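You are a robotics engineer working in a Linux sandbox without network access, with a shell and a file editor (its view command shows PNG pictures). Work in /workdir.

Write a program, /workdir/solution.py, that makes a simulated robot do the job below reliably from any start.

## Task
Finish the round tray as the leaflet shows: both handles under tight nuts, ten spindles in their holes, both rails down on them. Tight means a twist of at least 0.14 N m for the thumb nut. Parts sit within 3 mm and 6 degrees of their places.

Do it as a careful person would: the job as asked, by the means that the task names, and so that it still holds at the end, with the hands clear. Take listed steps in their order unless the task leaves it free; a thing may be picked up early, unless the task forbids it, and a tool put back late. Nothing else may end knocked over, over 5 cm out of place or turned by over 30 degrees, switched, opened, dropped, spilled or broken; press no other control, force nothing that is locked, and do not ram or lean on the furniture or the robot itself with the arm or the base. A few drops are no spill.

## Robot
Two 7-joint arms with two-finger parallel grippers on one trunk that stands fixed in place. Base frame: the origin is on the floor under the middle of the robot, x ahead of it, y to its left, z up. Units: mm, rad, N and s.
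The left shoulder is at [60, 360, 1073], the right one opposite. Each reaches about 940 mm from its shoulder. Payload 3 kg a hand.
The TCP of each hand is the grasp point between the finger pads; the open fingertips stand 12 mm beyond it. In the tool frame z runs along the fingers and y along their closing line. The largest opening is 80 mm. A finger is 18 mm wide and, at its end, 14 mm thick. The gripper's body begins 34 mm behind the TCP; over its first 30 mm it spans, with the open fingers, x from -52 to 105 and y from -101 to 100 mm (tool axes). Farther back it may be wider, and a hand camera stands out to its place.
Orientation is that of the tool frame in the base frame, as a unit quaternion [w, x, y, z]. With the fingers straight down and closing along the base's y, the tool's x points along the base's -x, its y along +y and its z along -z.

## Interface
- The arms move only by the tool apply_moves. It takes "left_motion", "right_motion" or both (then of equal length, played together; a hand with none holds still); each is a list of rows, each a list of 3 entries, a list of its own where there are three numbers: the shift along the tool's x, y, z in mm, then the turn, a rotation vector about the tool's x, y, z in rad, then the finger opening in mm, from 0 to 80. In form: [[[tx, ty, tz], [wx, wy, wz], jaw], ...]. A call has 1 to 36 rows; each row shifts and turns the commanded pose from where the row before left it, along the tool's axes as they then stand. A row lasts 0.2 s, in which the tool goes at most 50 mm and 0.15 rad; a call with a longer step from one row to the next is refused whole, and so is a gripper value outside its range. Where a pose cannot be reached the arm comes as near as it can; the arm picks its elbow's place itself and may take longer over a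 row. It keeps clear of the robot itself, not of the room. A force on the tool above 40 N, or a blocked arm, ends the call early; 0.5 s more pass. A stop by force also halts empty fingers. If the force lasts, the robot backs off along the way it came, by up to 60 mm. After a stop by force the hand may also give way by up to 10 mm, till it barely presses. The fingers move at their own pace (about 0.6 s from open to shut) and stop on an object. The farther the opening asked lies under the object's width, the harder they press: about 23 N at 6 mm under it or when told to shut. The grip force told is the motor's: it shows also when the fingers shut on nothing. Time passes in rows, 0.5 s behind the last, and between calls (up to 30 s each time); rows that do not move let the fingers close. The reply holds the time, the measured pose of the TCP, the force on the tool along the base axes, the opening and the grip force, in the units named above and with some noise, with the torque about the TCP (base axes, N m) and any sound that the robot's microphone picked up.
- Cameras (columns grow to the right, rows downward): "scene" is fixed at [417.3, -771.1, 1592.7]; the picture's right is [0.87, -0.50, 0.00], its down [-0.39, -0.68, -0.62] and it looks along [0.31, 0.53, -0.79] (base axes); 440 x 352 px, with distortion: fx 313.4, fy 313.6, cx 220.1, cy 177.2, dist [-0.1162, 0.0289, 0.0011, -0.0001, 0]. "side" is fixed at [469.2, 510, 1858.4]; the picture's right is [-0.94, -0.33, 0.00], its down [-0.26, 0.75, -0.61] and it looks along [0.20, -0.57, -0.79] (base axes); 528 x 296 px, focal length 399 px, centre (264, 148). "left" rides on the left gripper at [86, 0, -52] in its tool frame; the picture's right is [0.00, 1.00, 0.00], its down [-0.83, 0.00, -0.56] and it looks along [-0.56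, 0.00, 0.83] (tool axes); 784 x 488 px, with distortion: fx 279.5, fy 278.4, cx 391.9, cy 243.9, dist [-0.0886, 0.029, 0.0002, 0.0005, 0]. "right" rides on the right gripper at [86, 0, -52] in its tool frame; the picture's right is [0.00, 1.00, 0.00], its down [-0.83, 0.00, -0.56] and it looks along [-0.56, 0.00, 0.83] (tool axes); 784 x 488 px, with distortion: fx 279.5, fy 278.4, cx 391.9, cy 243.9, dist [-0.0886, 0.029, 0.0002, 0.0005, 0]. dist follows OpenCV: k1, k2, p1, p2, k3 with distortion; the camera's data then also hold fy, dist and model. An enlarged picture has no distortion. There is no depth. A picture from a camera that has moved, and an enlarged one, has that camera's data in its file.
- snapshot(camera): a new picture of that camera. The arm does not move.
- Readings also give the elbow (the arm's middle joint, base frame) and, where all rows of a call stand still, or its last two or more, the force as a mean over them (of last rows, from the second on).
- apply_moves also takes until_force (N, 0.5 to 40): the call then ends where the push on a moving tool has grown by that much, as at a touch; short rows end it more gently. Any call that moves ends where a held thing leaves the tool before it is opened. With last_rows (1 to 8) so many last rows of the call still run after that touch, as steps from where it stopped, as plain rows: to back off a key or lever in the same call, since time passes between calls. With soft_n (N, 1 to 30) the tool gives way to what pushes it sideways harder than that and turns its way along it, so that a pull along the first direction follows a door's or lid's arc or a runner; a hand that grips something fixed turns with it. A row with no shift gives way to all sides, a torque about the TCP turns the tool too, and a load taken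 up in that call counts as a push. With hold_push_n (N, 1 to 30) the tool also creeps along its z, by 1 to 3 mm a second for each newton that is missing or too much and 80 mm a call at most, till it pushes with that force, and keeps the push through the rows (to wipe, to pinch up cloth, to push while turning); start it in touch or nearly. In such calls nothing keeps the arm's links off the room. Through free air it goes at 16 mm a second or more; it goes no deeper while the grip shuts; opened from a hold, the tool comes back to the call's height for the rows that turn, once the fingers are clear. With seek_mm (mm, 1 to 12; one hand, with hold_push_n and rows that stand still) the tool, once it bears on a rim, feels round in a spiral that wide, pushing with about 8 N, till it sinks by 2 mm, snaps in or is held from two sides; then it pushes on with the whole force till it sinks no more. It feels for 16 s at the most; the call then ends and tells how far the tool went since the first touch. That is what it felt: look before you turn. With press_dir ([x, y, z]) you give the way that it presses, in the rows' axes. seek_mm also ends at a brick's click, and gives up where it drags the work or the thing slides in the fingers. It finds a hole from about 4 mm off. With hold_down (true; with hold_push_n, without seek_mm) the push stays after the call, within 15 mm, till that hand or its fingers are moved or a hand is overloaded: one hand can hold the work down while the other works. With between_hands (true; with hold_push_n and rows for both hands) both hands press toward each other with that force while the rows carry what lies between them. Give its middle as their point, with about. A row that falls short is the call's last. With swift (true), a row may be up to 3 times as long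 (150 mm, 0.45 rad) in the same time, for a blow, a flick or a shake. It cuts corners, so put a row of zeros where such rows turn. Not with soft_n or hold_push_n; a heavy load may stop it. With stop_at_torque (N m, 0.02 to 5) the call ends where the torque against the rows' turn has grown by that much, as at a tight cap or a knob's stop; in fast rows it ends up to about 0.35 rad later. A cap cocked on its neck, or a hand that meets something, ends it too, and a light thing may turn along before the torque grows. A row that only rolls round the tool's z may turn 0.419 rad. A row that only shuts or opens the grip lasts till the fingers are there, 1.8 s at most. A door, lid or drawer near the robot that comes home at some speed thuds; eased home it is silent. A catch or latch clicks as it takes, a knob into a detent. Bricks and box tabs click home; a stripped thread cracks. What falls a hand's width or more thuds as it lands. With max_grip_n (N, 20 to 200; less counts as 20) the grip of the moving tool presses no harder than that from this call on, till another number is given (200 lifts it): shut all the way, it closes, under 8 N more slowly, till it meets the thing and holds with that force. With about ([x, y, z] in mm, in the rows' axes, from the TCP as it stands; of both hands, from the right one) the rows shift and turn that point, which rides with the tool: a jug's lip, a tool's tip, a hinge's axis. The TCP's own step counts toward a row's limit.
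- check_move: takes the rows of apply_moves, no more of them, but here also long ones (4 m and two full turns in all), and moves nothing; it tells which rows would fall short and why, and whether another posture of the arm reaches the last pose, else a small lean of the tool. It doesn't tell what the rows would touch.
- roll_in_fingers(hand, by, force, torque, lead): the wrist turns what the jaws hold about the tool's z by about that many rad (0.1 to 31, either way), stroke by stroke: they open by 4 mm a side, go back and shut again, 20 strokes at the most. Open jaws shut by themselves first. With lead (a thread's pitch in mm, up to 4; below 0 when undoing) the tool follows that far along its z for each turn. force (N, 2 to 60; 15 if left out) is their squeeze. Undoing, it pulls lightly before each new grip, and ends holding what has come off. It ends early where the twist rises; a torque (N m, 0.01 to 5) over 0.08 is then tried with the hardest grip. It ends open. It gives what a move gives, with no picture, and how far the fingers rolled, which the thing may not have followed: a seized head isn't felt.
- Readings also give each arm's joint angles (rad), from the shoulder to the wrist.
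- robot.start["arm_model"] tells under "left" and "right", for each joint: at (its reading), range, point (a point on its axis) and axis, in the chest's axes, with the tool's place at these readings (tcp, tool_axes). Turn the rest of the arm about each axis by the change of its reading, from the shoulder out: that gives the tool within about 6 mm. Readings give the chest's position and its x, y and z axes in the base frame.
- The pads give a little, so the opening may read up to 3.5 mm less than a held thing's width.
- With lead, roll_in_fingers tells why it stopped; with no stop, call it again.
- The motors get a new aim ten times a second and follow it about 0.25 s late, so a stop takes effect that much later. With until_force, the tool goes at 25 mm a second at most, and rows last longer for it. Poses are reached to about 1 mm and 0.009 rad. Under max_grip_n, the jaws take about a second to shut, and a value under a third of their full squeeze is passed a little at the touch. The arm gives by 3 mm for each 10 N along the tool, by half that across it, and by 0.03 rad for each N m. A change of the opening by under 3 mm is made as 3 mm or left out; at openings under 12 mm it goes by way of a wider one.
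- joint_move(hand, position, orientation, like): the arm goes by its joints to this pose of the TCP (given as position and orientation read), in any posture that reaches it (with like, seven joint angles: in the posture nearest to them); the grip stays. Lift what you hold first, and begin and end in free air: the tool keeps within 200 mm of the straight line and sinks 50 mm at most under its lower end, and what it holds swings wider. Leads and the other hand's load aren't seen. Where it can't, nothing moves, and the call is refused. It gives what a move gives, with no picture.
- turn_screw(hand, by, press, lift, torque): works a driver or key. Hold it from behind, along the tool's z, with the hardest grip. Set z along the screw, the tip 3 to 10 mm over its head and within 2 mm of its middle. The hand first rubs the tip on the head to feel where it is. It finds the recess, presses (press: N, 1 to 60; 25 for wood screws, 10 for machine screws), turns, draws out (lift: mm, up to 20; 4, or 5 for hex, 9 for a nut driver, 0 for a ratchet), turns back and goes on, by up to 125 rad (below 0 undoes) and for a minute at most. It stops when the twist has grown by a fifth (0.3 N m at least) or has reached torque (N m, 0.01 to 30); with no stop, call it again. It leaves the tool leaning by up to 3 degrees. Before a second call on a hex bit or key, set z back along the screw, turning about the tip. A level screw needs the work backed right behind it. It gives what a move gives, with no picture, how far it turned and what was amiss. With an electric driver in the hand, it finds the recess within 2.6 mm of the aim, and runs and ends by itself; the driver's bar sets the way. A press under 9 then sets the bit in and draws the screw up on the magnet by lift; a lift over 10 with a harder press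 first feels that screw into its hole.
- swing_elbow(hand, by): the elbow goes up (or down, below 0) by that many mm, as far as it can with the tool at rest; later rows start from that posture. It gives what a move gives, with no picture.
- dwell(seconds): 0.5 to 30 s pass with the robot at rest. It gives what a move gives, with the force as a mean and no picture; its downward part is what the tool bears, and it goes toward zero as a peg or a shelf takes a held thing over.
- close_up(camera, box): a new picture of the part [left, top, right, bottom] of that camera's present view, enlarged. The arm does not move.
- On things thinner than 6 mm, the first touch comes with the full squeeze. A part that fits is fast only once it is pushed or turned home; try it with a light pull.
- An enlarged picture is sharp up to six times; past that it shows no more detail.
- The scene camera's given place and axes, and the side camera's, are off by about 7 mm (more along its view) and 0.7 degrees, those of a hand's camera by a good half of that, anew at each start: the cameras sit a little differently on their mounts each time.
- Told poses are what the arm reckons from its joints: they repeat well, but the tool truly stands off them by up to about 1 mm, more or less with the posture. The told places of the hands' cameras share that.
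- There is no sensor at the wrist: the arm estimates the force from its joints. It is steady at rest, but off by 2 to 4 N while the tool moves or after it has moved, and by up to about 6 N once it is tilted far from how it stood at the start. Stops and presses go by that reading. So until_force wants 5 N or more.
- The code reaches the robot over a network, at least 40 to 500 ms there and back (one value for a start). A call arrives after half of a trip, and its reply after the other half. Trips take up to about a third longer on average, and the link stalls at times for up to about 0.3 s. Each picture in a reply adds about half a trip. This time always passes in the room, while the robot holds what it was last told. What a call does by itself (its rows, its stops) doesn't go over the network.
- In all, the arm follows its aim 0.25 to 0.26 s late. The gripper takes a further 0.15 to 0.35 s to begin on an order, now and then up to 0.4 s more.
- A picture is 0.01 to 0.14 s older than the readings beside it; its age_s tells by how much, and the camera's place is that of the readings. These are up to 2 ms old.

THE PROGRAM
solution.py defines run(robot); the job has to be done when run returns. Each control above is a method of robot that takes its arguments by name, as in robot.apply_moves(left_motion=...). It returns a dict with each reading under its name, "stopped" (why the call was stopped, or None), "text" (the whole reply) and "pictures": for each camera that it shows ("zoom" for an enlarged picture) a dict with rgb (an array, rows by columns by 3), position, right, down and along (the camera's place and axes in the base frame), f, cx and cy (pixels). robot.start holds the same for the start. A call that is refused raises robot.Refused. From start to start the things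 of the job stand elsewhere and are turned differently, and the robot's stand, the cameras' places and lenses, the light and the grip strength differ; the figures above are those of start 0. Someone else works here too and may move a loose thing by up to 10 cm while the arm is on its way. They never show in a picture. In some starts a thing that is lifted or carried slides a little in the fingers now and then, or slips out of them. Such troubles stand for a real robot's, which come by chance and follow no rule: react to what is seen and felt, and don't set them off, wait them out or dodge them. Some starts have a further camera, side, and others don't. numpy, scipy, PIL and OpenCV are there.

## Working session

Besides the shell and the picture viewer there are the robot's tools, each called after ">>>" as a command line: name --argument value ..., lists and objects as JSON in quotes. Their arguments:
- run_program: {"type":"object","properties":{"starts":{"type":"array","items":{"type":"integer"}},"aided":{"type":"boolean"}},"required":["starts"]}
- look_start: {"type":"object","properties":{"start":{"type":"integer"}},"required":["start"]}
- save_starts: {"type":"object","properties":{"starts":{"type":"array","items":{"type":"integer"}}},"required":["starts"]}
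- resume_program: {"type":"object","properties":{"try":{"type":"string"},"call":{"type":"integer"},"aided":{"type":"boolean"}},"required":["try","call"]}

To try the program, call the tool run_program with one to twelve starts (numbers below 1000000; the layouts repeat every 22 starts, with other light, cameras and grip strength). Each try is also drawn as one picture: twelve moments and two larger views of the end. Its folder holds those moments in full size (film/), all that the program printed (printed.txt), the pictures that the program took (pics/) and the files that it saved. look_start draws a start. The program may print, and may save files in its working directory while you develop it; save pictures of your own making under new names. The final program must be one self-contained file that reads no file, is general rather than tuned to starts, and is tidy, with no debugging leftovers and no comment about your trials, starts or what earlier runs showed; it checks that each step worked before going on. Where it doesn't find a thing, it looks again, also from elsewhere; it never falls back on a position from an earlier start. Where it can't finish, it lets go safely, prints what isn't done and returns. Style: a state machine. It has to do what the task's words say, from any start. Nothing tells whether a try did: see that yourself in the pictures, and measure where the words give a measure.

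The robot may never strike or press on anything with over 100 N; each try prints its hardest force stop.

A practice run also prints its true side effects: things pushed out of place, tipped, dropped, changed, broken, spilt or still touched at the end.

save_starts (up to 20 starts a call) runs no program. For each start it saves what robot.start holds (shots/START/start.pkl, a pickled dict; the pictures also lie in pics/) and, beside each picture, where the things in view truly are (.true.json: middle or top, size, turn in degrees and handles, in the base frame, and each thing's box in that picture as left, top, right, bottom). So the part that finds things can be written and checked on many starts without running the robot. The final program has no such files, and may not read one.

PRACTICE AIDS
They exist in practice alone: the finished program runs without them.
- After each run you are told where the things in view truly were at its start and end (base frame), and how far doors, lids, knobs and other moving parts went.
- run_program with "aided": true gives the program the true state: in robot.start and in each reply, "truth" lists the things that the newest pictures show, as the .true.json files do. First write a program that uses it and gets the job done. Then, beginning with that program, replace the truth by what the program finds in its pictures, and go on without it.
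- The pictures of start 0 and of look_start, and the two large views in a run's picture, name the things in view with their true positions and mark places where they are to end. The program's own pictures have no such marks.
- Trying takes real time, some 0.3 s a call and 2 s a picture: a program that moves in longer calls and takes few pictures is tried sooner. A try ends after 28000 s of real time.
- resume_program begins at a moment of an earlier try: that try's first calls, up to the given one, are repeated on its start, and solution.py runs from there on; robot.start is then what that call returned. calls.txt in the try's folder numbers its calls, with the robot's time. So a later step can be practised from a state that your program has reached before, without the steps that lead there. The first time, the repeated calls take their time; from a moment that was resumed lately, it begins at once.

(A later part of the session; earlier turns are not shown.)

```bash
cd /workdir; sed -n 1,400p dev/src/5_job.py
```

```text
# ---------------------------------------------------------------- the job

class State(Enum):
    PARK_LEFT = auto()
    FIND_TRAY = auto()
    CALIBRATE = auto()
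    CHOOSE = auto()
    SEARCH = auto()
    SLIDE_TRAY = auto()
    PICK = auto()
    SLIDE_HOLDER = auto()
    LIFT = auto()
    SET_DOWN = auto()
    PLACE = auto()
    CHECK = auto()
    RUN_DOWN = auto()
    TIGHTEN = auto()
    INSPECT = auto()
    LEAVE = auto()


LOOKOUTS = [(620, -300), (560, 0), (560, -600), (420, -300)]
STATIONS = [(-70, 280), (-20, -300), (0, 0), (0, 150), (0, -150), (-60, -500), (-140, 400)]
SPOTS = [(0, 0, 0), (-50, 0, 0), (50, 0, 0), (0, 50, 0), (0, -50, 0), (-100, 0, 0)]
MOST_TRIES, MOST_STEPS = 10, 600
RAIL_GAP, STROKE = 0.9, 0.72
FALL = PITCH * STROKE / np.pi


class Job:
    """Each state is a method that does one step, checks it, and returns the next state."""

    def __init__(self, robot):
        self.robot, self.arm = robot, Arm(robot, 'right')
        self.mount = np.zeros(6)
        self.tray = self.home = None
        self.seats, self.loose = leaflet(), []
        self.holder = self.board = np.zeros((0, 3))
        self.seat = self.part = self.plan = self.hold = None
        self.leads, self.misses, self.searches = [], [], 0
        self.tray_slid, self.holder_slid = np.zeros(3), np.zeros(3)
        self.shift = self.anchor = self.detour = None
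        self.slides = self.inspections = 0

    def run(self):
        state, steps = State.PARK_LEFT, 0
        try:
            while state is not State.LEAVE and steps < MOST_STEPS:
                state, steps = getattr(self, state.name.lower())(), steps + 1
        except self.robot.Refused as refusal:
            print(f'The robot refused a call: {refusal}')
        self.leave()

    # ---- what is known

    @property
    def table(self):
        return self.tray[2, 3] - TRAY_HEIGHT

    def seated(self, but=None):
        return [Part(seat.kind, self.tray @ seat.place) for seat in self.seats if seat.filled and seat is not but]

    def loose_of(self, kind):
        return [part for part in self.loose if part.kind is kind]

    def racked(self):
        """The spindles that stand in their holder."""
        return [part for part in self.loose_of(SPINDLE)
                if abs(part.pose[2, 2]) > 0.99 and abs(part.at[2] - self.table - HOLDER - 17) < 4]

    def on_tray(self, part):
        return norm((part.pose - self.tray)[:2, 3]) < TRAY_RADIUS and part.at[2] > self.tray[2, 3] - 8

    def missing(self, kind):
        return sum(seat.kind is kind and not seat.filled for seat in self.seats) - len(self.loose_of(kind))

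    def tray_shape(self, rims, kinds):
        """The tray with all that is seated on it, of which only the given kinds count as its outline."""
        return Shape([(carry(seat.place, cloud), tone if seat.kind in kinds else None)
                      for seat in self.seats if seat.filled for cloud, tone in seat.kind.shape.solids], rims)

    def others(self, where):
        """The solids of the parts round the one at this pose."""
        return [cloud for part in self.loose + self.seated() if 8 < norm(part.at - where[:3, 3]) < 260
                for cloud in part.kind.shape.clouds(part.pose)]

    def hiders(self, where):
        """What may hide a part at this pose."""
        board = carry(self.tray, np.vstack([ring(TRAY_RADIUS, z, 64) for z in (0, -12)]))
        return self.others(where) + ([board] if norm((where - self.tray)[:2, 3]) > TRAY_RADIUS else [])

    def obstacles(self, but):
        """Points on the tops of the tray and the boards, and on all parts but one."""
        clouds = [carry(self.tray, ring(radius, 0, int(radius * 1.2))) for radius in np.arange(5, TRAY_RADIUS + 1, 5)]
        clouds += [self.holder, self.board]
        for part in self.loose + self.seated():
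            clouds += part.kind.held.clouds(part.pose) if norm(part.at - but.at) > 8 else []
        points = np.vstack(clouds)
        return points[np.unique((points / 2.5).round(), axis=0, return_index=True)[1]]

    # ---- looking

    def look(self):
        return View(self.robot.snapshot(camera='right')['pictures']['right'], self.mount, self.arm.width)

    def look_closer(self, view, point, half):
        """An enlarged picture of so many mm round a point, from where the view was taken."""
        size = np.array(view.rgb.shape[1::-1])
        reach = np.clip(half * view.focal[0] / view.depth(point), 42, size[1] / 2 - 1) * size / size[1]
        middle = np.clip(view.project(point), reach, size - reach)
        box = [int(edge) for edge in (*(middle - reach), *(middle + reach))]
        return View(self.robot.close_up(camera='right', box=box)['pictures']['zoom'], self.mount, self.arm.width)

    def look_round(self, point, half=None):
        """Four views from over a point, or from as near to it as the arm reaches; enlarged, if half is given."""
        way = point[:2] - SHOULDER[:2]
        spot = [*(SHOULDER[:2] + way * np.clip(norm(way), 480, 770) / norm(way)), self.tray[2, 3] + 190]
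        yaws = bearing(spot) + np.pi / 2 * np.arange(-1, 3)
        views = []
        for yaw in yaws if yaw_and_lean(self.arm.aim)[0] < yaws.mean() else yaws[::-1]:
            self.travel(tool_at(spot, yaw), jaw=80 if self.hold is None else None)
            view = self.look()
            views.append(view if half is None else self.look_closer(view, point, half))
        return views

    def in_hand(self, view):
        return [] if self.hold is None else self.part.kind.held.clouds(view.tool @ self.hold)

    def seek_tray(self, views, middle, levels):
        """The tray's pose, roughly, from its pale rim and the dark of its holes and of what is seated on it."""
        cuts = Cuts(views, white, middle, 420, 4)
        rims = np.array([np.mean([ramp(cuts.mean_at([inner]) - cuts.mean_at([outer]), 0.02, 0.1)
                                  for inner, outer in zip(ring(155, z, 60), ring(165, z, 60))], axis=0)
                         for z in levels])
        level, *spot = np.unravel_index(rims.argmax(), rims.shape)
        if rims.max() < 0.55:
            return None
        marks = [(*hole, 0) for hole in HOLES] + [cloud.mean(0) for cloud, _ in self.tray_shape([], ()).solids]
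        turns = [flat(*cuts.grid[tuple(spot)], levels[level], yaw) for yaw in every(1, 180) - np.pi / 2]
        places = np.array([carry(frame, marks) for frame in turns])
        spots = [cv2.GaussianBlur(dark(view.rgb).astype(np.float32), (0, 0), 4) for view in views]
        return turns[sum(sample(image, view.project(places)).sum(1) for image, view in zip(spots, views)).argmax()]

    def follow_tray(self, views, reach=3.0):
        """Fits the tray where it was last seen. Tells whether it is still there."""
        hiders = self.in_hand(views[0]) + [cloud for part in self.loose for cloud in part.kind.shape.clouds(part.pose)]
        guess = flat(*self.tray[:2, 3], self.home[2, 3], heading(self.tray))
        found, whole = fit(views, self.tray_shape(TRAY_HOLES + TRAY_EDGE, [SPINDLE]), guess,
                           (reach, reach, 1.2, 0, 0, reach / 150), reach, hiders)
        _, marks = fit(views, self.tray_shape(TRAY_HOLES, [SPINDLE]), found, np.zeros(6), 1.0, hiders)
        there = whole > 0.7 and marks > 0.55
        if there:
            self.tray = found
        return there

    def follow_hole(self, view):
        """Sets the tray's place by the hole that is to be filled, since the spindles round it may lean."""
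        hole = self.tray @ flat(*self.seat.place[:2, 3], 0)
        found, share = fit([view], ONE_HOLE, hole, (1.5, 1.5, 0, 0, 0, 0), 2.0, self.in_hand(view) + self.others(hole))
        if share > 0.8:
            self.tray = flat(*(found - hole)[:3, 3]) @ self.tray

    def refind_tray(self):
        last = self.tray
        for aside in ((0, 0, 0), (-90, 0, 0), (0, 120, 0), (0, -120, 0)):
            views = self.look_round(last[:3, 3] + aside)
            for self.tray in (self.seek_tray(views, last[:3, 3], [last[2, 3]]), last):
                if self.tray is not None and self.follow_tray(views, 7.0) and self.follow_tray(views):
                    return True
        return False

    def refit(self, views, kind, guess, spread=(3, 3, 0.7, 0, 0, 0.05), doubt=1.0):
        """The best fit of a part near a guess, after its share."""
        hiders, best = self.hiders(guess), (0.0, guess)
        for reach in (4.0, 2.0, 7.0):
            found, share = fit(views, kind.shape, guess, spread, reach, hiders)
            best = (share, found) if share > best[0] else best
            if not kind.sure - doubt < best[0] < kind.sure + 0.12:
                break
        return best

    def follow_part(self, views, part):
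        share, found = self.refit(views, part.kind, part.pose)
        if share > part.kind.sure - 0.1:
            part.pose = found
        return share > part.kind.sure - 0.1

    def follow_hold(self, views, shape):
        """Fits the held part, which may have slid or pivoted between the fingers."""
        tool, kind = views[0].tool, self.part.kind
        guess, hiders = tool @ self.hold, self.others(tool @ self.hold)
        about = flat(*tool[:3, 3], yaw_and_lean(tool)[0])
        roll, pitch = kind.wobble
        starts = [(0, tilt, (1, 0.6, 0.3, roll, pitch, 0.008), 2.5) for tilt in (0, 0.13, -0.13, 0.26, -0.26)]
        starts += [(drop, 0, (3, 1, 3, 2 * roll, 0.12, 0.02), 3.5) for drop in (0, 3, 6, 10, 14, 18)]
        best, share = guess, 0.0
        for drop, tilt, spread, reach in starts:
            start = about @ nudge([0, 0, -drop, 0, tilt, 0]) @ inv(about) @ guess
            found, other = fit(views, shape, start, spread, reach, hiders, about)
            if other > share + 0.05:
                best, share = found, other
            if share > kind.sure + 0.14:
                break
        if share > kind.sure - 0.15:
            self.hold = inv(tool) @ best
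        return share > kind.sure - 0.15

    def look_at_hold(self):
        views = [self.look()]
        if self.part.kind in (NUT, SPINDLE):
            views.append(self.look_closer(views[0], carry(views[0].tool, (0, 0, 12)), 30))
        return views

    def sits(self, views, seat):
        """Whether the views show a part in the seat."""
        goal = self.tray @ seat.place
        share, found = self.refit(views, seat.kind, goal, (1, 1, 2, 0.04, 0.04, 0.01))
        miss = offset(goal, found)
        return bool(share > seat.kind.sure - 0.15 and norm(miss[:3]) < 2.4 and norm(miss[3:5]) < 0.09)

    def review(self, views):
        """Notes which spindles and rails are in their seats. A rail over an empty seat has to come off again."""
        for row in (self.seats[6:12], self.seats[12:]):
            for seat in row[:-1]:
                seat.filled = seat.done = self.sits(views, seat)
            row[-1].filled = row[-1].done = all(seat.filled for seat in row) and self.sits(views, row[-1])

    def is_new(self, kind, where, apart):
        return all(norm(part.at - where[:3, 3]) > apart for part in self.loose + self.seated() if part.kind is kind)

    def find(self, views, kind, middle):
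        """Looks for missing parts of a kind that stand as they were laid out, but not where the tool has missed."""
        cuts = Cuts(views, kind.tint, middle, 300, 2.5)
        rest, turns, levels = kind.rest
        matches = [match for level in levels
                   for match in cuts.matches(kind.stencils(rest, turns, [self.table + level]), 0.48, kind.apart)]
        for guess, _ in sorted(matches, key=lambda match: -match[1])[:40]:
            doubtful = kind is NUT and any(norm((miss - guess)[:2, 3]) < 15 for miss in self.misses)
            if self.missing(kind) > 0 and self.is_new(kind, guess, kind.apart) and not doubtful:
                share, found = self.refit(views, kind, guess, doubt=0.2)
                if share > kind.sure and self.is_new(kind, found, kind.apart / 2):
                    self.loose.append(Part(kind, found))

    def fit_fallen(self, views, kind, guess):
        """The best fit of a part that may lie any way near a guess, after its share."""
        middle, hiders, best = kind.middle(guess), self.hiders(guess), (0.0, guess)
        if kind is NUT:
            rests = [flat(0, 0, 0, yaw) @ rest for rest, turns, _ in kind.tumbles for yaw in turns]
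            starts, sway = [flat(*middle - kind.middle(rest)) @ rest for rest in rests], 0.0
        else:
            starts, sway = [swung(guess, way, middle) for way in [(0, 0, 0), *ring(0.35, 0, 4)]], 0.3
        for start in starts:
            rough, _ = fit(views, kind.shape, start, (5, 5, 6, sway, sway, 0.15), 7.0, hiders, flat(*middle))
            found, share = fit(views, kind.shape, rough, (3, 3, 3, sway / 3, sway / 3, 0.1), 3.0, hiders, flat(*middle))
            best = (share, found) if share > best[0] + 0.01 else best
        if kind in (NUT, SPINDLE):
            x, y, _ = best[1][:3, 2]
            return best[0], flat(*best[1][:3, 3], np.arctan2(y, x)) @ tipped(0, tilt(best[1]), 0)
        return best

    def find_fallen(self, views, kind, middle):
        """Looks for missing parts of a kind that lie anyhow, and looks closely at the likeliest places."""
        known = [cloud for part in self.loose + self.seated() for cloud in part.kind.shape.clouds(part.pose)]
        cuts = Cuts(views, kind.tint, middle, 300, 2.5, known)
        matches = [match for rest, turns, levels in kind.tumbles for match in islice(
            cuts.matches(kind.stencils(rest, turns, self.table + np.array(levels)), 0.25, kind.apart), 12)]
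        guesses = [guess for guess, _ in sorted(matches, key=lambda match: -match[1]) if self.is_new(kind, guess, 12)]
        fits = [self.fit_fallen(views, kind, guess) for guess in guesses[:10]]
        fits = [(share, found) for share, found in fits
                if share > kind.sure - 0.2 and cuts.shows(carry(found, kind.within)) > 0.45]
        examined = []
        for _, guess in sorted(fits, key=lambda result: -result[0]):
            point = kind.middle(guess)
            if self.missing(kind) > 0 and len(examined) < 4 and all(norm(point - at) > kind.apart for at in examined):
                examined.append(point)
                reach = norm(np.vstack(kind.held.clouds(guess)) - point, axis=1).max() + 12
                share, found = self.fit_fallen(self.look_round(point, reach), kind, guess)
                if share > kind.sure - 0.05 and self.is_new(kind, found, 12):
                    self.loose.append(Part(kind, found))

    def find_cocked(self, views, seat):
        """Looks for a part that hangs askew on its seat."""
        kind, goal = seat.kind, self.tray @ seat.place
        corners = np.vstack(kind.shape.clouds(goal))
        foot = flat(*goal[:2, 3], corners[:, 2].min())
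        tilt = min(10 / norm(corners[:, :2] - goal[:2, 3], axis=1).max(), 0.3)
        tilts = [(0, 0, 0), *ring(tilt, 0, 8)]
        guesses = [foot @ pose(turn(way), (0, 0, kind.entry * lift)) @ inv(foot) @ goal
                   for way in tilts for lift in (0.2, 0.7)]
        fits = [fit(views, kind.shape, guess, (2, 2, 3, tilt / 2, tilt / 2, 0.02), 4.0, self.hiders(goal))
                for guess in guesses]
        found, share = max(fits, key=lambda result: result[1])
        if share > kind.sure:
            self.loose.append(Part(kind, found))

    # ---- moving

    def cruising(self, tool, top):
        """The pose, raised till the hand and what it holds pass over the height top."""
        held = [] if self.hold is None else self.part.kind.held.clouds(tool @ self.hold)
        bottom = min([lowest(tool, self.arm.jaw)] + [cloud[:, 2].min() for cloud in held])
        return raised(tool, max(top + 18 - bottom, 0))

    def travel(self, goal, jaw=None):
        """Goes up, and then over the goal. A part is carried no higher than its way needs."""
        top = self.tray[2, 3] + 76
        if self.hold is not None:
            way = np.linspace(self.arm.aim[:2, 3], goal[:2, 3], 20)
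            points = self.obstacles(self.part)
            top = points[norm(points[:, None, :2] - way, axis=2).min(1) < 135, 2].max(initial=top - 76 + STUD_HEIGHT)
        over = self.cruising(self.arm.aim, top)
        if over[2, 3] > self.arm.aim[2, 3] + 3 and not self.arm.move(over, step=18):
            return False
        path = [self.cruising(tool, top) for tool in between(over, self.cruising(goal, top), 30)]
        return self.arm.move(*path, jaw=jaw, rest=3)

    def lower(self, goal, step=5.0, rest=2):
        return self.arm.move(goal, step=step, rest=rest, until_force=10)

    def holding(self):
        return abs(self.arm.width - self.plan.grip.width) < 3.0

    def take_hold(self):
        """Looks twice on the way down to the chosen part, and shuts the fingers on it. Tells whether they hold it."""
        part, grip, arm = self.part, self.plan.grip, self.arm
        if (self.travel(part.pose @ grip.tool, jaw=grip.jaw) and self.follow_part([self.look()], part)
                and self.lower(backed(part.pose @ grip.tool, 30)) and self.follow_part([self.look()], part)
                and self.lower(backed(part.pose @ grip.tool, 20), rest=0) and self.lower(part.pose @ grip.tool, step=4)):
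            arm.set_jaw(0)
            if self.holding():
                self.hold = nudge(offset(arm.tool, part.pose @ grip.tool) * (1, 0, 1, 0, 1, 0)) @ inv(grip.tool)
                return True
            arm.set_jaw(grip.jaw)
        self.misses.append(part.pose @ grip.tool)
        return False

    def let_go(self):
        self.arm.move(self.arm.tool, rest=1)
        self.arm.set_jaw(min(max(self.plan.grip.jaw, self.arm.width + 8), 80))
        self.hold = None

    def lose(self, where):
        """Gives up the chosen part and has it looked for again."""
        if self.hold is not None:
            self.let_go()
        self.loose = [part for part in self.loose if part is not self.part]
        self.leads.append(where)
        return State.SEARCH

    def draw(self, slack):
        """Draws what is held along the table, and backs off to take the load off it. Returns the way gone."""
        start = self.arm.tool[:3, 3]
        self.arm.move(flat(*self.shift) @ self.arm.aim, step=3, rest=2, until_force=22)
        self.arm.move(flat(*-slack * self.shift / norm(self.shift)) @ self.arm.tool, rest=1)
        return (self.arm.tool[:3, 3] - start) * (1, 1, 0)

    def planner(self, part):
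        push = 0.0 if self.shift is None else max(self.shift[0], 0)
        return Planner(part, self.obstacles(part), self.table, self.misses, push)

    def adopt(self, part, plan):
        """Makes a plan the current one, if it can be carried out."""
        if plan.grip is not None:
            self.part, self.plan, part.pose, self.seat = part, plan, plan.start, plan.seat or self.seat
        return plan.grip is not None

    # ---- the states

    def park_left(self):
        left = Arm(self.robot, 'left')
        left.move(pose(left.tool[:3, :3], SHOULDER * (1, -1, 1) + (340, 60, -20)))
        return State.FIND_TRAY

    def find_tray(self):
        height = SHOULDER[2] - 20
        for x, y in LOOKOUTS:
            views = []
            for aside in (-130, 130):
                self.arm.move(tool_at((x, y + aside, height), 0), rest=2)
                views.append(self.look())
            self.tray = self.seek_tray(views, (x + 130, y), height - np.arange(150, 420, 8))
            if self.tray is not None:
                return State.CALIBRATE
        return State.LEAVE

    def calibrate(self):
        """Finds how the camera sits on the hand, from upright and leaning views of the tray."""
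        views = self.look_round(self.tray[:3, 3])
        for spot, lean in (((-40, -40, 140), (0, -0.35)), ((-20, 0, 140), (0.4, 0)), ((-40, 40, 140), (0, 0.35))):
            self.arm.move(tool_at(self.tray[:3, 3] + spot, np.pi, lean), rest=3)
            views.append(self.look())
        rough = self.seek_tray(views[:4], self.tray[:3, 3], self.tray[2, 3] + np.arange(-24, 25, 4))
        found, share = self.tray if rough is None else rough, 0.0
        for reach in (12, 6, 2):
            found, share = fit(views, Shape(rims=TRAY_HOLES + TRAY_EDGE), found, (6, 6, 6, 0, 0, 0.04), reach,
                               play=(4, 4, 4, 0.01, 0.01, 0.01))
        if share < 0.8:
            self.searches += 1
            return State.FIND_TRAY if self.searches < MOST_TRIES else State.LEAVE
        self.mount, self.tray, self.home, self.searches = views[0].mount, found, found, 0
```

```bash
cd /workdir; sed -n 401,760p dev/src/5_job.py
```

```text
        self.leads = [self.home[:3, 3] + (*station, 0) for station in STATIONS[:2]]
        return State.SEARCH

    def search(self):
        """Looks round each lead, and finds the parts there anew."""
        while self.leads:
            views = self.look_round(self.leads.pop(0))
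            middle = views[0].tool[:3, 3]
            aside = norm((middle - self.tray[:3, 3])[:2])
            if aside < 400 and not self.follow_tray(views) and not self.refind_tray():
                return State.LEAVE
            self.loose = [part for part in self.loose if norm((part.at - middle)[:2]) > 240]
            if aside < 60 and self.seat is not None:
                self.review(views)
            for seat in self.seats if aside < 200 and self.seat is not None else ():
                if (seat is self.seat or seat.kind is RAIL) and not seat.filled and self.missing(seat.kind) > 0:
                    self.find_cocked(views, seat)
            for kind in KINDS:
                if self.missing(kind) > 0:
                    self.find(views, kind, middle)
            for kind in KINDS[::-1] if self.seat is not None else ():
                if self.missing(kind) > 0:
                    self.find_fallen(views, kind, middle)
        self.note_boards()
        return State.CHOOSE

    def note_boards(self):
        """The outlines of the spindles' holder and of the other board follow from the parts laid out on them."""
        spindles, nuts = ([part.at for part in parts] for parts in (self.racked(), self.loose_of(NUT)))
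        if len(spindles) > 7 and not len(self.holder):
            self.holder = np.vstack([board_under(spindles, (25, 30), self.table + HOLDER),
                                     board_under(spindles + nuts, (30, 35), self.table + BOARD)])
        others = self.loose_of(RAIL) + self.loose_of(HANDLE)
        if len(others) > 2 and not len(self.board):
            points = np.vstack([cloud for part in others for cloud in part.kind.shape.clouds(part.pose)])
            self.board = board_under(points, (30, 13), self.table + BOARD)

    def choose(self):
        """Decides on the next step."""
        seat = self.seat = next((seat for seat in self.seats if not seat.done), None) or self.seat
        if self.leads:
            return State.SEARCH
        self.shift = self.tray_shift()
        if self.shift is not None:
            return State.SLIDE_TRAY
        if seat.done:
            return State.INSPECT
        if seat.tries >= MOST_TRIES:
            return State.LEAVE
        if seat.filled:
            return State.RUN_DOWN
        if any(self.adopt(part, plan) for part, plan in self.plans(seat)):
            seat.tries += 1
            return State.PICK
        if self.searches >= len(STATIONS):
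            if self.detour is not None or not all(seat.done for seat in self.seats[:4]):
                return State.LEAVE
            # What is missing or cannot be taken may lie under the tray's rim.
            self.detour, self.searches = np.array([-110 if self.tray_slid[0] > -55 else 0, -40, 0]), 0
            return State.CHOOSE
        self.leads.append(self.home[:3, 3] + (*STATIONS[self.searches], 0))
        self.searches += 1
        return State.SEARCH

    def plans(self, seat):
        """Parts and plans that lead toward filling a seat, best first.

        What else lies on the tray is cleared away. A part that blocks the seat comes next, then one that has fallen.
        If that cannot be seated as it lies, it is set down on the tray, from where it can."""
        kind, racked = seat.kind, self.racked() if seat.kind is SPINDLE else []
        for part in self.loose:
            if part.kind is not kind and self.on_tray(part) and len(self.board):
                yield part, self.planner(part).staging(self.board.mean(0) + np.array(SPOTS[:5]) * 1.3)
        parts = [part for part in self.loose_of(kind) if part not in racked]
        blocking = [part for part in parts if norm((part.pose - self.tray @ seat.place)[:2, 3]) < 20]
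        parts.sort(key=lambda part: (abs(part.pose[2, 2]) > 0.99, norm((part.at - SHOULDER)[:2])))
        for part in blocking or parts:
            planner = self.planner(part)
            yield part, planner.seating(kind.grips, self.tray, [seat])
            if kind is SPINDLE:
                empty = [other for other in self.seats if other.kind is kind and not other.filled]
                yield part, planner.seating(kind.rescues, self.tray, empty)
            yield part, planner.staging(carry(self.tray, SPOTS))
        for part, self.shift in self.from_holder(racked) if racked and not blocking else ():
            yield part, self.planner(part).seating(kind.grips, self.tray, [seat])

    def from_holder(self, racked):
        """The spindles of the holder, best first, each with the way that the holder is to be drawn by it.

        The holder is drawn within reach by the first of its spindles and pushed back by the last, both near its
        middle."""
        if self.anchor is None:
            self.anchor = np.mean([part.at for part in racked], axis=0) - (35, 0, 0)
        racked.sort(key=lambda part: norm(part.at - self.anchor))
        shift = self.holder_shift(racked)
        farthest = sorted(racked[1:], key=lambda part: -norm((part.at - SHOULDER)[:2]))
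        drawing = [] if shift is None else [(part, shift) for part in racked]
        return drawing + [(part, None) for part in farthest + racked[:1]]

    def holder_shift(self, racked):
        spare = min(SHOULDER[0] + np.sqrt(max(845 ** 2 - (part.at[1] - SHOULDER[1]) ** 2, 0)) - part.at[0]
                    for part in racked)
        if len(racked) == 1 and self.holder_slid[0] < -20:
            return np.array([min(-self.holder_slid[0], spare), -self.holder_slid[1], 0]) if spare > 5 else None
        way = min(12 - spare, self.anchor[0] - SHOULDER[0] - 560)
        return np.array([-way, 0, 0]) if spare < -8 and way > 12 else None

    def tray_shift(self):
        """The far seats are out of reach till the tray is drawn nearer; afterwards it goes back."""
        if self.slides >= 14 or not all(seat.done for seat in self.seats[:4]):
            return None
        if self.detour is not None:
            return self.detour - self.tray_slid if norm(self.detour - self.tray_slid) > 20 else None
        if all(seat.done for seat in self.seats if seat.place[0, 3] > 0):
            return -self.tray_slid if norm(self.tray_slid) > 20 else None
        excess = max(norm((carry(self.tray, (*hole, 0)) - SHOULDER)[:2]) for hole in HOLES) - 780
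        return np.array([-excess - 16, 0, 0]) if excess > 0 else None

    def slide_tray(self):
        """Draws the tray by the handle whose pull turns it the straighter."""
        self.slides += 1
        handles = [part for part in self.seated() if part.kind is HANDLE]
        turning = np.sign(self.shift[0]) * (heading(self.tray) - heading(self.home) + 0.01)
        handles.sort(key=lambda part: -turning * part.at[1])
        before = self.tray[:3, 3]
        held = any(self.adopt(handle, self.planner(handle).holding()) for handle in handles) and self.take_hold()
        if held:
            self.tray = flat(*self.draw(1)) @ self.tray
            self.let_go()
            self.arm.move(raised(self.arm.aim, 30), step=8)
        if not self.refind_tray():
            return State.LEAVE
        if held:
            self.tray_slid += (self.tray[:3, 3] - before) * (1, 1, 0)
        self.leads += [part.at for part in self.loose if norm((part.at - before)[:2]) < TRAY_RADIUS + 20][:1]
        return State.CHOOSE

    def pick(self):
        if self.seat.kind is NUT:
            self.seat.place[2, 3], self.seat.bias = NUT_SET_ON, None
        if not self.take_hold():
            return self.lose(self.part.at)
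        return State.LIFT if self.shift is None else State.SLIDE_HOLDER

    def slide_holder(self):
        """Draws the holder by the spindle in hand, which is then lifted out of it."""
        way = self.draw(3.5)
        self.holder, self.holder_slid, self.anchor = self.holder + way, self.holder_slid + way, self.anchor + way
        for part in self.racked():
            part.pose = flat(*way) @ part.pose
        if len(self.racked()) > 1:
            self.leads.append(self.anchor + (35, 0, 0))
        return State.LIFT

    def lift(self):
        self.loose.remove(self.part)
        if not (self.arm.move(raised(self.arm.aim, 15), step=3) and self.holding()):
            return self.lose(self.part.at)
        return State.SET_DOWN if self.plan.seat is None else State.PLACE

    def set_down(self):
        """Sets the held part down on a free spot, from where it is taken anew."""
        goal, cleared = self.plan.goal @ inv(self.hold), self.on_tray(self.part)
        if not (self.travel(goal) and self.holding()):
            return self.lose(self.arm.tool[:3, 3])
        if self.lower(raised(goal, 5)):
            self.arm.move(raised(goal, -3), step=0.5, until_force=5)
        self.let_go()
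        self.arm.move(backed(self.arm.aim, 25), step=5)
        self.leads += [self.plan.goal[:3, 3]] + ([self.tray[:3, 3]] if cleared and self.part.kind is RAIL else [])
        self.detour, self.searches = None, 0
        return State.CHOOSE

    def seat_pose(self, height=0.0):
        """Where the tool is when the held part stands so high over its seat."""
        return raised(self.tray @ self.seat.place @ self.plan.goal @ inv(self.hold), height)

    def place(self):
        """Brings the held part over its seat, sets it in and lets go."""
        for _ in range(4):
            if not (self.travel(self.seat_pose()) and self.holding()):
                break
            views = self.look_at_hold()
            self.follow_hold(views, self.part.kind.held)
            if not self.follow_tray(views[:1], 4.0):
                if not self.refind_tray():
                    return State.LEAVE
            elif self.insert():
                self.let_go()
                return State.CHECK
            if not self.holding():
                break
        return State.LEAVE if self.holding() else self.lose(self.arm.tool[:3, 3])

    def insert(self):
        """Aims anew and lowers the part, a little aside if it has caught before. Tells whether it is down.

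        It must be felt to bear on its seat, as a spindle that falls the last millimetre may bounce out. Only a rail is
        let go just over its seat: pressed, it can make the spindles spring away."""
        arm, kind = self.arm, self.seat.kind
        for aside in ((0, 0), (0, 0), (1.2, 0), (-1.2, 0), (0, 1), (0, -1)):
            if not (self.lower(self.seat_pose(kind.entry + 12), rest=3) and self.holding()):
                return False
            views = self.look_at_hold()
            if not (self.follow_hold(views, kind.held) and self.follow_tray(views[:1], 2.0)):
                return False
            if kind is SPINDLE:
                self.follow_hole(views[0])
            beside = flat(*carry(flat(0, 0, 0, yaw_and_lean(arm.aim)[0]), (*aside, 0)))
            free = (self.lower(beside @ self.seat_pose(kind.entry + 3), step=4)
                    and arm.move(beside @ self.seat_pose(2), step=1.2, until_force=5 if kind is RAIL else 7))
            if free and kind is RAIL:
                arm.move(beside @ self.seat_pose(RAIL_GAP), step=0.6, rest=1, until_force=5)
            elif free:
                arm.move(raised(arm.aim, -7), step=0.4, until_force=5)
            touching = bool(arm.stopped) or kind is RAIL
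            if not (self.holding() and self.follow_hold(self.look_at_hold(), kind.shape)):
                return False
            left = (arm.tool - self.seat_pose())[2, 3]
            if left < 2.2 and touching:
                return True
            arm.move(raised(arm.tool, kind.entry + 3 - left), step=2)
            if kind is NUT and abs(left - kind.entry) < 3:
                # How high it has caught tells better than its size how far it is from the camera.
                sight = self.hold[:3, 3] - CAMERA[:3, 3]
                self.hold = flat(*sight * (left - kind.entry) / sight[2]) @ self.hold
        return False

    def check(self):
        seat = self.seat
        self.arm.move(raised(self.arm.aim, 20), step=5)
        self.arm.move(raised(self.arm.aim, 25), step=15, rest=3)
        seat.filled = True
        views = [self.look()]
        if not (self.follow_tray(views) and self.sits(views, seat)):
            seat.filled = self.refind_tray() and self.sits(self.look_round(self.tray[:3, 3]), seat)
        if not seat.filled:
            return self.lose(self.tray[:3, 3])
        seat.done, seat.tries, self.searches, self.detour = seat.kind is not NUT, 0, 0, None
        return State.CHOOSE

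    def over_nut(self, height, roll):
        return tool_at(carry(self.tray, (*self.seat.place[:2, 3], height)), heading(self.tray) + roll)

    def measure_nut(self):
        """Looks at the nut from over it, and notes how high it stands. Tells whether it was seen."""
        seat, arm = self.seat, self.arm
        over = self.over_nut(62, STROKE)
        if norm((arm.tool - over)[:2, 3]) > 10:
            self.travel(over, jaw=NUT_JAW)
        elif arm.tool[2, 3] < over[2, 3] - 20:
            arm.move(raised(arm.aim, 22), step=8)
        if not arm.move(over, step=10, jaw=NUT_JAW, rest=3, until_force=10):
            return False
        views = [self.look()]
        if not self.follow_tray(views):
            return False
        views.append(self.look_closer(views[0], carry(self.tray @ seat.place, (0, 0, 10)), 25))
        share, found = self.refit(views, NUT, self.tray @ seat.place, (0.3, 0.3, 4, 0, 0, 0))
        if share < NUT.sure - 0.13:
            return False
        height = found[2, 3] - self.tray[2, 3]
        seat.bias = height - NUT_SET_ON if seat.bias is None else seat.bias
        seat.place[2, 3] = height - seat.bias
        return True

    def straddle_nut(self):
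        """Sets the open fingers round the nut, at the start of a stroke. Tells whether the tray is as expected."""
        goal = self.over_nut(max(self.seat.place[2, 3] + 17, 21), STROKE)
        return self.arm.move(goal, step=5, jaw=27, rest=2, until_force=10) and self.follow_tray([self.look()])

    def run_down(self):
        """Spins the nut till it is nearly home, in strokes short enough to miss the handle's bow."""
        seat = self.seat
        seat.tries += 1
        if not self.measure_nut():
            if not self.refind_tray():
                return State.LEAVE
            seat.filled = self.sits(self.look_round(self.tray[:3, 3]), seat)
            return State.CHOOSE
        strokes = int((seat.place[2, 3] - NUT_DOWN - 0.45) / FALL)
        if strokes < 3:
            return State.TIGHTEN
        roll = np.array([0, 0, 0, 0, 0, STROKE / 2])
        stroke, jaws = [0 * roll, *[roll] * 4, 0 * roll, *[-roll] * 4], [0] * 5 + [27] * 5
        for count in map(len, np.array_split(range(strokes), -(-strokes // 3))):
            if not (self.straddle_nut() and self.arm.play(stroke * count, jaws * count)):
                break
            seat.place[2, 3] -= count * FALL
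        return State.CHOOSE

    def tighten(self):
        """Turns the nut home till its twist is felt, and then on with a firm grip."""
        seat, arm = self.seat, self.arm
        for _ in range(7):
            if not self.straddle_nut():
                return State.CHOOSE
            arm.read(self.robot.roll_in_fingers(hand='right', by=2 * STROKE, lead=PITCH, torque=NUT_TWIST))
            arm.jaw, seat.place[2, 3] = NUT_JAW, max(seat.place[2, 3] - FALL, NUT_DOWN)
            if 'torque' in (arm.stopped or ''):
                break
        wrung = self.wring() and self.wring()
        seat.done = wrung and self.measure_nut() and bool(seat.place[2, 3] < NUT_DOWN + 0.8)
        return State.CHOOSE

    def wring(self):
        """Turns the nut in short steps till the fingers slide over it or the tray begins to turn along."""
        arm = self.arm
        held = self.straddle_nut() and arm.set_jaw(0, max_grip_n=30) and abs(arm.width - NUT_WIDTH) < 2
        before = heading(self.tray)
        for _ in range(4 if held else 0):
            if not (arm.play([np.array([0, 0, 0, 0, 0, 0.22])], [0]) and self.follow_tray([self.look()], 4.0)
                    and abs(heading(self.tray) - before) < 0.04):
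                break
        arm.set_jaw(NUT_JAW, max_grip_n=200)
        return bool(held)

    def inspect(self):
        """Looks at the finished tray from all sides, and takes up again whatever is not in its seat."""
        self.inspections += 1
        views = self.look_round(self.tray[:3, 3])
        if not self.follow_tray(views) and self.refind_tray():
            views = self.look_round(self.tray[:3, 3])
        self.review(views)
        if all(seat.done for seat in self.seats) or self.inspections > 2:
            for seat in self.seats[:6]:
                seat.done = self.sits(views, seat)
            return State.LEAVE
        self.leads.append(self.tray[:3, 3])
        return State.CHOOSE

    def leave(self):
        """Sets down what is still held, takes the hand clear and tells what is left to do."""
        if self.hold is not None:
            self.travel(self.part.pose @ inv(self.hold))
            self.arm.move(self.part.pose @ inv(self.hold), step=3, until_force=7)
            self.let_go()
        if self.tray is not None:
            self.travel(tool_at(SHOULDER + (440, 0, -50), 0))
        undone = [seat.name for seat in self.seats if not seat.done]
        print('Not done: ' + ', '.join(undone) + '.' if undone else 'The tray is finished.')


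def run(robot):
    Job(robot).run()
```

```bash
cd /workdir; cat dev/src/2_vision.py; cat dev/debug.py
```

```text
# ---------------------------------------------------------------- seeing

CAMERA = pose(turn([0, -np.arcsin(0.5626), 0]) @ turn([0, 0, np.pi / 2]), (86.5, 0, -52.15))


class Shape:
    """Convex solids and level rims. Each has a tone: the mix of red, green and blue that falls at its outline.

    A solid with no tone only hides what is behind it."""

    def __init__(self, solids=(), rims=()):
        self.solids, self.rims = list(solids), list(rims)

    def clouds(self, where):
        return [carry(where, cloud) for cloud, _ in self.solids]


def finger_clouds(opening):
    """The fingers as convex solids in the tool's axes."""
    half, clouds = opening / 2, []
    for side in (1, -1):
        clouds.append(block((-10, 10), (side * (half - 0.3), side * (half + 15)), (-11, 11.5)))
        clouds.append(np.vstack([block((-10, 10), (side * (half + 6), side * (half + 16)), (-8,)),
                                 block((-12, 12), (side * (half + 12), side * (half + 28)), (-28, -45))]))
    return clouds


class View:
    """A picture of the hand camera. The mount tells how the camera truly sits, against its told place."""

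    def __init__(self, picture, mount, opening):
        u, _, vt = np.linalg.svd(np.column_stack([picture[axis] for axis in ('right', 'down', 'along')]))
        self.told = pose(u @ vt, picture['position'])
        self.tool = self.told @ inv(CAMERA)
        self.focal = np.array([picture['f'], picture.get('fy', picture['f'])])
        self.centre = np.array([picture['cx'], picture['cy']])
        self.dist = np.array(picture.get('dist', np.zeros(5)), float)
        self.rgb = np.asarray(picture['rgb'], np.float32)
        self.fingers = [carry(self.tool, cloud) for cloud in finger_clouds(opening)]
        self.remount(mount)

    def remount(self, mount):
        self.mount = mount
        self.inward = inv(self.told @ nudge(mount))

    def depth(self, points):
        return carry(self.inward, points)[..., 2]

    def project(self, points):
        inside = carry(self.inward, points)
        x, y = (np.clip(inside[..., k] / np.maximum(inside[..., 2], 1.0), -8, 8) for k in (0, 1))
        k1, k2, p1, p2, k3 = self.dist
        r2 = np.minimum(x * x + y * y, 4.0)
        gain = 1 + r2 * (k1 + r2 * (k2 + r2 * k3))
        bent = np.stack([x * gain + 2 * p1 * x * y + p2 * (r2 + 2 * x * x),
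                         y * gain + 2 * p2 * x * y + p1 * (r2 + 2 * y * y)], -1)
        return bent * self.focal + self.centre

    def project_each(self, clouds):
        return np.split(self.project(np.vstack(clouds)), np.cumsum(list(map(len, clouds)))[:-1]) if clouds else []

    def clear_of(self, clouds, margin):
        """A mask that is 1 where none of the convex clouds shows, nor the picture's border."""
        mask = np.zeros(self.rgb.shape[:2], np.uint8)
        mask[3:-3, 3:-3] = 1
        for pixels in self.project_each(clouds):
            cv2.fillConvexPoly(mask, cv2.convexHull((pixels * 16).astype(np.int32)), 0, shift=4)
        return cv2.erode(mask, np.ones((2 * margin + 1,) * 2, np.uint8))


def sample(image, pixels, way=cv2.INTER_LINEAR):
    pixels = np.atleast_2d(pixels[..., 0]).astype(np.float32), np.atleast_2d(pixels[..., 1]).astype(np.float32)
    return cv2.remap(image, *pixels, way, borderMode=cv2.BORDER_CONSTANT)


def lit(mask, pixels):
    return sample(mask, pixels, cv2.INTER_NEAREST)[0] > 0 if len(pixels) else np.zeros(0, bool)


def outline(view, shape, where, spacing=4.0):
    """The points of a shape that lie on its outline in a view, with the outline's normals and tones there."""
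    clouds, pieces = shape.clouds(where), []
    beside = view.clear_of(clouds, 0)
    for (cloud, tone), pixels in zip(shape.solids, view.project_each(clouds)):
        if tone is None:
            continue
        order = cv2.convexHull(pixels.astype(np.float32), returnPoints=False).ravel()
        sides = pixels[np.roll(order, -1)] - pixels[order]
        lengths = np.maximum(norm(sides, axis=1), 1e-9)
        ends = np.cumsum(lengths)
        marks = np.arange(spacing / 2, min(ends[-1], 4000), spacing)
        side = np.searchsorted(ends, marks)
        share = ((ends[side] - marks) / lengths[side])[:, None]
        points = cloud[order[side]] * share + cloud[np.roll(order, -1)[side]] * (1 - share)
        normals = sides[side, ::-1] * (1, -1) / lengths[side, None]
        outside = pixels[order[side]] + sides[side] * (1 - share) + 1.5 * normals
        pieces.append((points, normals, tone, lit(beside, outside)))
    if shape.rims:
        level = shape.rims[0][0][0, 2]
        bare = view.clear_of([c for (own, _), c in zip(shape.solids, clouds) if own[:, 2].min() > level - 0.5], 1)
    for loop, tone in shape.rims:
        pixels = view.project(carry(where, loop))
        along = np.roll(pixels, -1, 0) - np.roll(pixels, 1, 0)
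        normals = along[:, ::-1] * (1, -1) / np.maximum(norm(along, axis=1), 1e-9)[:, None]
        pieces.append((loop, normals * np.sign(((pixels - pixels.mean(0)) * normals).sum()), tone, lit(bare, pixels)))
    return [np.vstack(column) for column in zip(*[(points[keep], normals[keep], np.tile(tone, (keep.sum(), 1)))
                                                  for points, normals, tone, keep in pieces])]


def edges(view, pixels, normals, tones, reach):
    """How far along each normal the edge lies at which the tone falls, and whether there is one."""
    step = max(0.4, reach / 16)
    half = int(np.ceil(reach / step)) + 3
    offsets = np.arange(-half, half + 1) * step
    across = normals[:, ::-1] * (1, -1)
    lines = pixels[:, None] + offsets[None, :, None] * normals[:, None]
    last = np.array(view.rgb.shape[1::-1]) - 2.5
    colour = sum(sample(view.rgb, np.clip(lines + shift * across[:, None], 1.5, last), cv2.INTER_CUBIC)
                 for shift in (-1, 0, 1)) / 3
    level = (colour * tones[:, None]).sum(2)
    fall = (level[:, :-4] + level[:, 1:-3] - level[:, 3:-1] - level[:, 4:]) / (6 * step)
    offsets = offsets[2:-2]
    peak = (fall[:, 1:-1] >= fall[:, :-2]) & (fall[:, 1:-1] > fall[:, 2:])
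    merit = peak * fall[:, 1:-1] * (1 - 0.5 * (offsets[1:-1] / (reach + step)) ** 2)
    best, rows = merit.argmax(1) + 1, np.arange(len(pixels))
    before, top, after = (fall[rows, best + k] for k in (-1, 0, 1))
    between = np.clip(0.5 * (before - after) / np.minimum(before - 2 * top + after, -1e-6), -1, 1)
    return offsets[best] + step * between, merit.max(1) > 0.6 + 0.012 * colour.mean(2).max(1)


def fit(views, shape, guess, spread, reach=3.0, hiders=(), about=None, play=None):
    """Moves the guess till the shape's outline lies on the edges, which are sought within reach mm at first.

    The spread tells how far it may shift along and turn about the axes of the pose about (else: level axes).
    With play, the views' mount is moved too. Returns the pose and the share of the outline that is borne out."""
    about = flat(*guess[:3, 3]) if about is None else about
    local = inv(about) @ guess
    spread = np.maximum(np.concatenate([spread, () if play is None else play]), 1e-6)
    change, share, mount = np.zeros(len(spread)), 0.0, views[0].mount
    masks = [view.clear_of([*view.fingers, *hiders], 2) for view in views]

    def placed(values):
        if play is not None:
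            for view in views:
                view.remount(mount + values[6:])
        return about @ nudge(values[:6]) @ local

    def misses(values):
        where = placed(values)
        return np.concatenate([(view.project(carry(where, points)) * normals).sum(1) - edge
                               for view, points, normals, edge in seen])

    for span in [*np.geomspace(reach, 0.6, 6), 0.6]:
        where, seen, found, width = placed(change), [], [], []
        for view, mask in zip(views, masks):
            points, normals, tones = outline(view, shape, where)
            pixels, depths = view.project(carry(where, points)), view.depth(carry(where, points))
            keep = lit(mask, pixels) & (depths > 20)
            if keep.sum() >= 6:
                band = max(span * view.focal[0] / np.median(depths[keep]), 1.5)
                offsets, clear = edges(view, pixels[keep], normals[keep], tones[keep], band)
                seen.append((view, points[keep], normals[keep], (pixels * normals).sum(1)[keep] + offsets))
                found.append(clear)
                width.append(np.full(len(clear), band))
        if not seen:
            return guess, 0.0
        found, width, miss = np.concatenate(found), np.concatenate(width), misses(change)
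        slope = np.column_stack([(misses(change + 1e-4 * unit) - miss) / 1e-4 for unit in np.eye(len(change))])
        step = np.zeros(len(change))
        for softness in (1.0, 0.5, 0.3, 0.3):
            weight = found / (1 + ((miss + slope @ step) / (softness * width)) ** 2) ** 2 / (0.8 * width) ** 2
            step = np.linalg.solve(slope.T @ (slope * weight[:, None]) + np.diag(spread ** -2.0),
                                   -slope.T @ (weight * miss) - change / spread ** 2)
        change = change + step
        share = float(np.mean(found & (abs(miss + slope @ step) < 0.6 * width)))
    return placed(change), share


class Cuts:
    """Level cuts through the room round a point, each telling how much the views show of a tint there.

    Where a known solid shows, the tint counts half."""

    def __init__(self, views, tint, middle, half, pitch, known=()):
        self.pitch, self.made = pitch, {}
        steps = np.arange(-half, half + pitch, pitch)
        self.grid = np.stack(np.meshgrid(middle[0] + steps, middle[1] + steps, indexing='ij'), -1)
        self.sources = [(view, np.float32(tint(view.rgb) * (1 + view.clear_of(known, 1)) / 2), view.clear_of(view.fingers, 3))
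                        for view in views]

    def cut(self, z):
        z = 2 * round(z / 2)
        if z not in self.made:
            points = np.dstack([self.grid, np.full(self.grid.shape[:2], z)])
            total, weights = 0.0, 0.0
            for view, image, mask in self.sources:
                pixels, rays = view.project(points), points - view.told[:3, 3]
                steep = np.clip(-rays[..., 2] / norm(rays, axis=-1) - 0.45, 0, 0.3)
                weight = sample(mask, pixels, cv2.INTER_NEAREST) * steep
                total, weights = total + weight * sample(image, pixels), weights + weight
            self.made[z] = (total / np.maximum(weights, 0.15)).astype(np.float32)
        return self.made[z]

    def mean_at(self, points):
        """For each place of the grid, the mean tint at these points, whose x and y count from that place."""
        size, total = len(self.grid), np.zeros(self.grid.shape[:2], np.float32)
        for x, y, z in points:
            i, j = round(x / self.pitch), round(y / self.pitch)
            total[max(-i, 0):size - max(i, 0), max(-j, 0):size - max(j, 0)] += \
                self.cut(z)[max(i, 0):size - max(-i, 0), max(j, 0):size - max(-j, 0)]
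        return total / len(points)

    def shows(self, points):
        """The mean tint at these points."""
        cells = np.clip(((points[:, :2] - self.grid[0, 0]) / self.pitch).round().astype(int), 0, len(self.grid) - 1)
        return np.mean([self.cut(z)[i, j] for z, (i, j) in zip(points[:, 2], cells)])

    def matches(self, stencils, least, apart):
        """The places where a stencil fits, best first. A stencil is a pose, points within it and points round it."""
        best, which = np.zeros(self.grid.shape[:2], np.float32), np.zeros(self.grid.shape[:2], int)
        for index, (frame, within, around) in enumerate(stencils):
            score = self.mean_at(carry(frame, within)) - self.mean_at(carry(frame, around))
            which[score > best] = index
            best = np.maximum(best, score)
        smooth = cv2.GaussianBlur(best, (0, 0), 1.5) * (best > least)
        while smooth.any():
            spot = np.unravel_index(smooth.argmax(), best.shape)
            yield flat(*self.grid[spot], 0) @ stencils[which[spot]][0], best[spot]
            smooth[norm(self.grid - self.grid[spot], axis=-1) < apart] = 0




# ======== dev only
import pickle, time, traceback, sys
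np.set_printoptions(precision=2, suppress=True, linewidth=250)
_log = open('debug.txt', 'w'); _n = dict(calls=0, clock=0, pics=0, truth=None, t0=time.process_time())
def say(*a): print(*a, file=_log, flush=True)
def six(T): o = offset(np.eye(4), T); return np.r_[o[:3], np.degrees(o[3:])]
class Spy:
    def __init__(s, r): s._r = r; s.start = r.start; s.Refused = r.Refused
    def __getattr__(s, name):
        f = getattr(s._r, name)
        def call(**kw):
            rep = f(**kw); _n['calls'] += 1
            if 'clock' in rep: _n['clock'] = rep['clock']
            if rep.get('truth'): _n['truth'] = rep['truth']
            if name in ('snapshot', 'close_up'): say(f"  #{_n['calls']} {name}")
            elif 'right_position' in rep:
                w, x, y, z = rep['right_orientation']; T = pose(Rotation.from_quat([x, y, z, w]).as_matrix(), rep['right_position']); yaw, lean = yaw_and_lean(T)
                extra = [l for l in rep['text'].split('\n') if l and not l.startswith(('left_', 'right_', 'chest', 'clock', 'right joints', 'left joints', 'stopped in'))]
                say(f"  #{_n['calls']} t{rep['clock']:.0f} {name[:5]} n{len(kw.get('right_motion', []))}", T[:3, 3].round(1), 'y%.2f' % yaw, lean, 'f', np.array(rep['right_ft_force']), 'w', rep['right_width'], ('g%.0f' % rep['right_grip_force']) if rep['right_grip_force'] > 5 else '', ('STOP ' + rep['stopped'][:150]) if rep['stopped'] else '', extra or '')
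            return rep
        return call
_fit = fit
def fit(views, shape, guess, spread, reach=3.0, hiders=(), about=None, play=None):
    T, sh = _fit(views, shape, guess, spread, reach, hiders, about, play)
    name = next((k.name + ('-held' if about is not None else '') for k in KINDS if shape is k.shape or shape is k.held), 'tray')
    if name == 'tray' and not np.any(spread): say(f'       marks {sh:.2f}')
    elif sys._getframe(2).f_code.co_name != 'find' and sys._getframe(1).f_code.co_name not in ('fit_fallen', '<listcomp>', 'find_cocked') and sys._getframe(3).f_code.co_name != 'review':
        say(f'     fit {name} v{len(views)} r{reach} {sh:.2f}', T[:3, 3].round(1), 'd', np.r_[(T - guess)[:3, 3], np.degrees(Rotation.from_matrix(T[:3, :3] @ guess[:3, :3].T).as_rotvec())].round(1))
    return T, sh
def _pack(job):
    def enc(v):
        if isinstance(v, Part): return ('P', v.kind.name, v.pose, job.loose.index(v) if v in job.loose else -1)
        if isinstance(v, Plan): return ('L', v.cost, vars(v.grip), v.start, None if v.seat is None else job.seats.index(v.seat), v.goal)
        if isinstance(v, Seat): return ('S', job.seats.index(v))
        return v
    d = {k: enc(v) for k, v in vars(job).items() if k not in ('robot', 'arm', 'seats', 'loose')}
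    return d, [{k: v for k, v in vars(s).items() if k != 'kind'} for s in job.seats], [{**vars(p), 'kind': p.kind.name} for p in job.loose], job.arm.jaw
def _unpack(job, packed):
    d, seats, loose, jaw = packed; K = {k.name: k for k in KINDS}
    for s, v in zip(job.seats, seats): vars(s).update(v)
    job.loose = [Part(**{**p, 'kind': K[p['kind']]}) for p in loose]; job.arm.jaw = jaw
    for k, v in d.items():
        if isinstance(v, tuple) and v and isinstance(v[0], str) and v[0] == 'L': v = Plan(v[1], Grip(**v[2]), v[3], None if v[4] is None else job.seats[v[4]], v[5])
        elif isinstance(v, tuple) and v and isinstance(v[0], str): v = job.seats[v[1]] if v[0] == 'S' else job.loose[v[3]] if v[3] >= 0 else Part(K[v[1]], v[2])
        setattr(job, k, v)
_ff = Job.fit_fallen if 'Spy' in globals() else None
def _fit_fallen(self, views, kind, guess):
    sh, T = _ff(self, views, kind, guess)
    if sh > kind.sure - 0.2: say(f"     fallen {kind.name} {'zoom' if views[0].focal[0] > 290 else 'wide'} {sh:.2f}", kind.middle(T).round(1), 'tilt %.0f' % np.degrees(tilt(T)))
    return sh, T
if _ff: Job.fit_fallen = _fit_fallen
RESUME = None
STOP_AFTER = None
def HOOK(job, state): return state
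def run(robot):
    job = Job(Spy(robot)); state = State.PARK_LEFT; states = {}
    if RESUME:
        name, packed, _n['calls'] = pickle.loads(RESUME); _unpack(job, packed); state = State[name]
    try:
        while state is not None:
            state = HOOK(job, state)
            if state is None: break
            states[_n['calls']] = (state.name, pickle.loads(pickle.dumps(_pack(job))), _n['calls']); pickle.dump(states, open('states.pkl', 'wb'))
            say(f"== {state.name} call {_n['calls']} t{_n['clock']:.0f} cpu{time.process_time() - _n['t0']:.0f}", job.seat.name if job.seat else '', f'try{job.seat.tries}' if job.seat else '')
            new = getattr(job, state.name.lower())()
            if state is State.LEAVE: break
            if state is State.SEARCH: say('   loose', ' '.join(f"{p.kind.name[0]}({p.at[0]:.0f},{p.at[1]:.0f},{p.at[2]:.0f}{'' if abs(p.pose[2,2])>.99 else ' t%.0f' % np.degrees(tilt(p.pose))})" for p in job.loose))
            if state is State.CHOOSE and new is State.PICK:
                P = job.plan; a = P.start @ P.grip.tool; b = (P.goal if P.seat is None else job.tray @ P.seat.place @ P.goal) @ P.grip.tool
                say('   plan', job.part.kind.name, 'cost %.1f w%.0f' % (P.cost, P.grip.width), a[:3, 3].round(), 'y%.2f' % yaw_and_lean(a)[0], yaw_and_lean(a)[1], '->', P.seat.name if P.seat else 'stage t%.0f' % np.degrees(tilt(P.goal)), b[:3, 3].round(), 'y%.2f' % yaw_and_lean(b)[0], yaw_and_lean(b)[1])
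            state = new
    except Exception:
        say(traceback.format_exc()); print(traceback.format_exc()[-600:])
```

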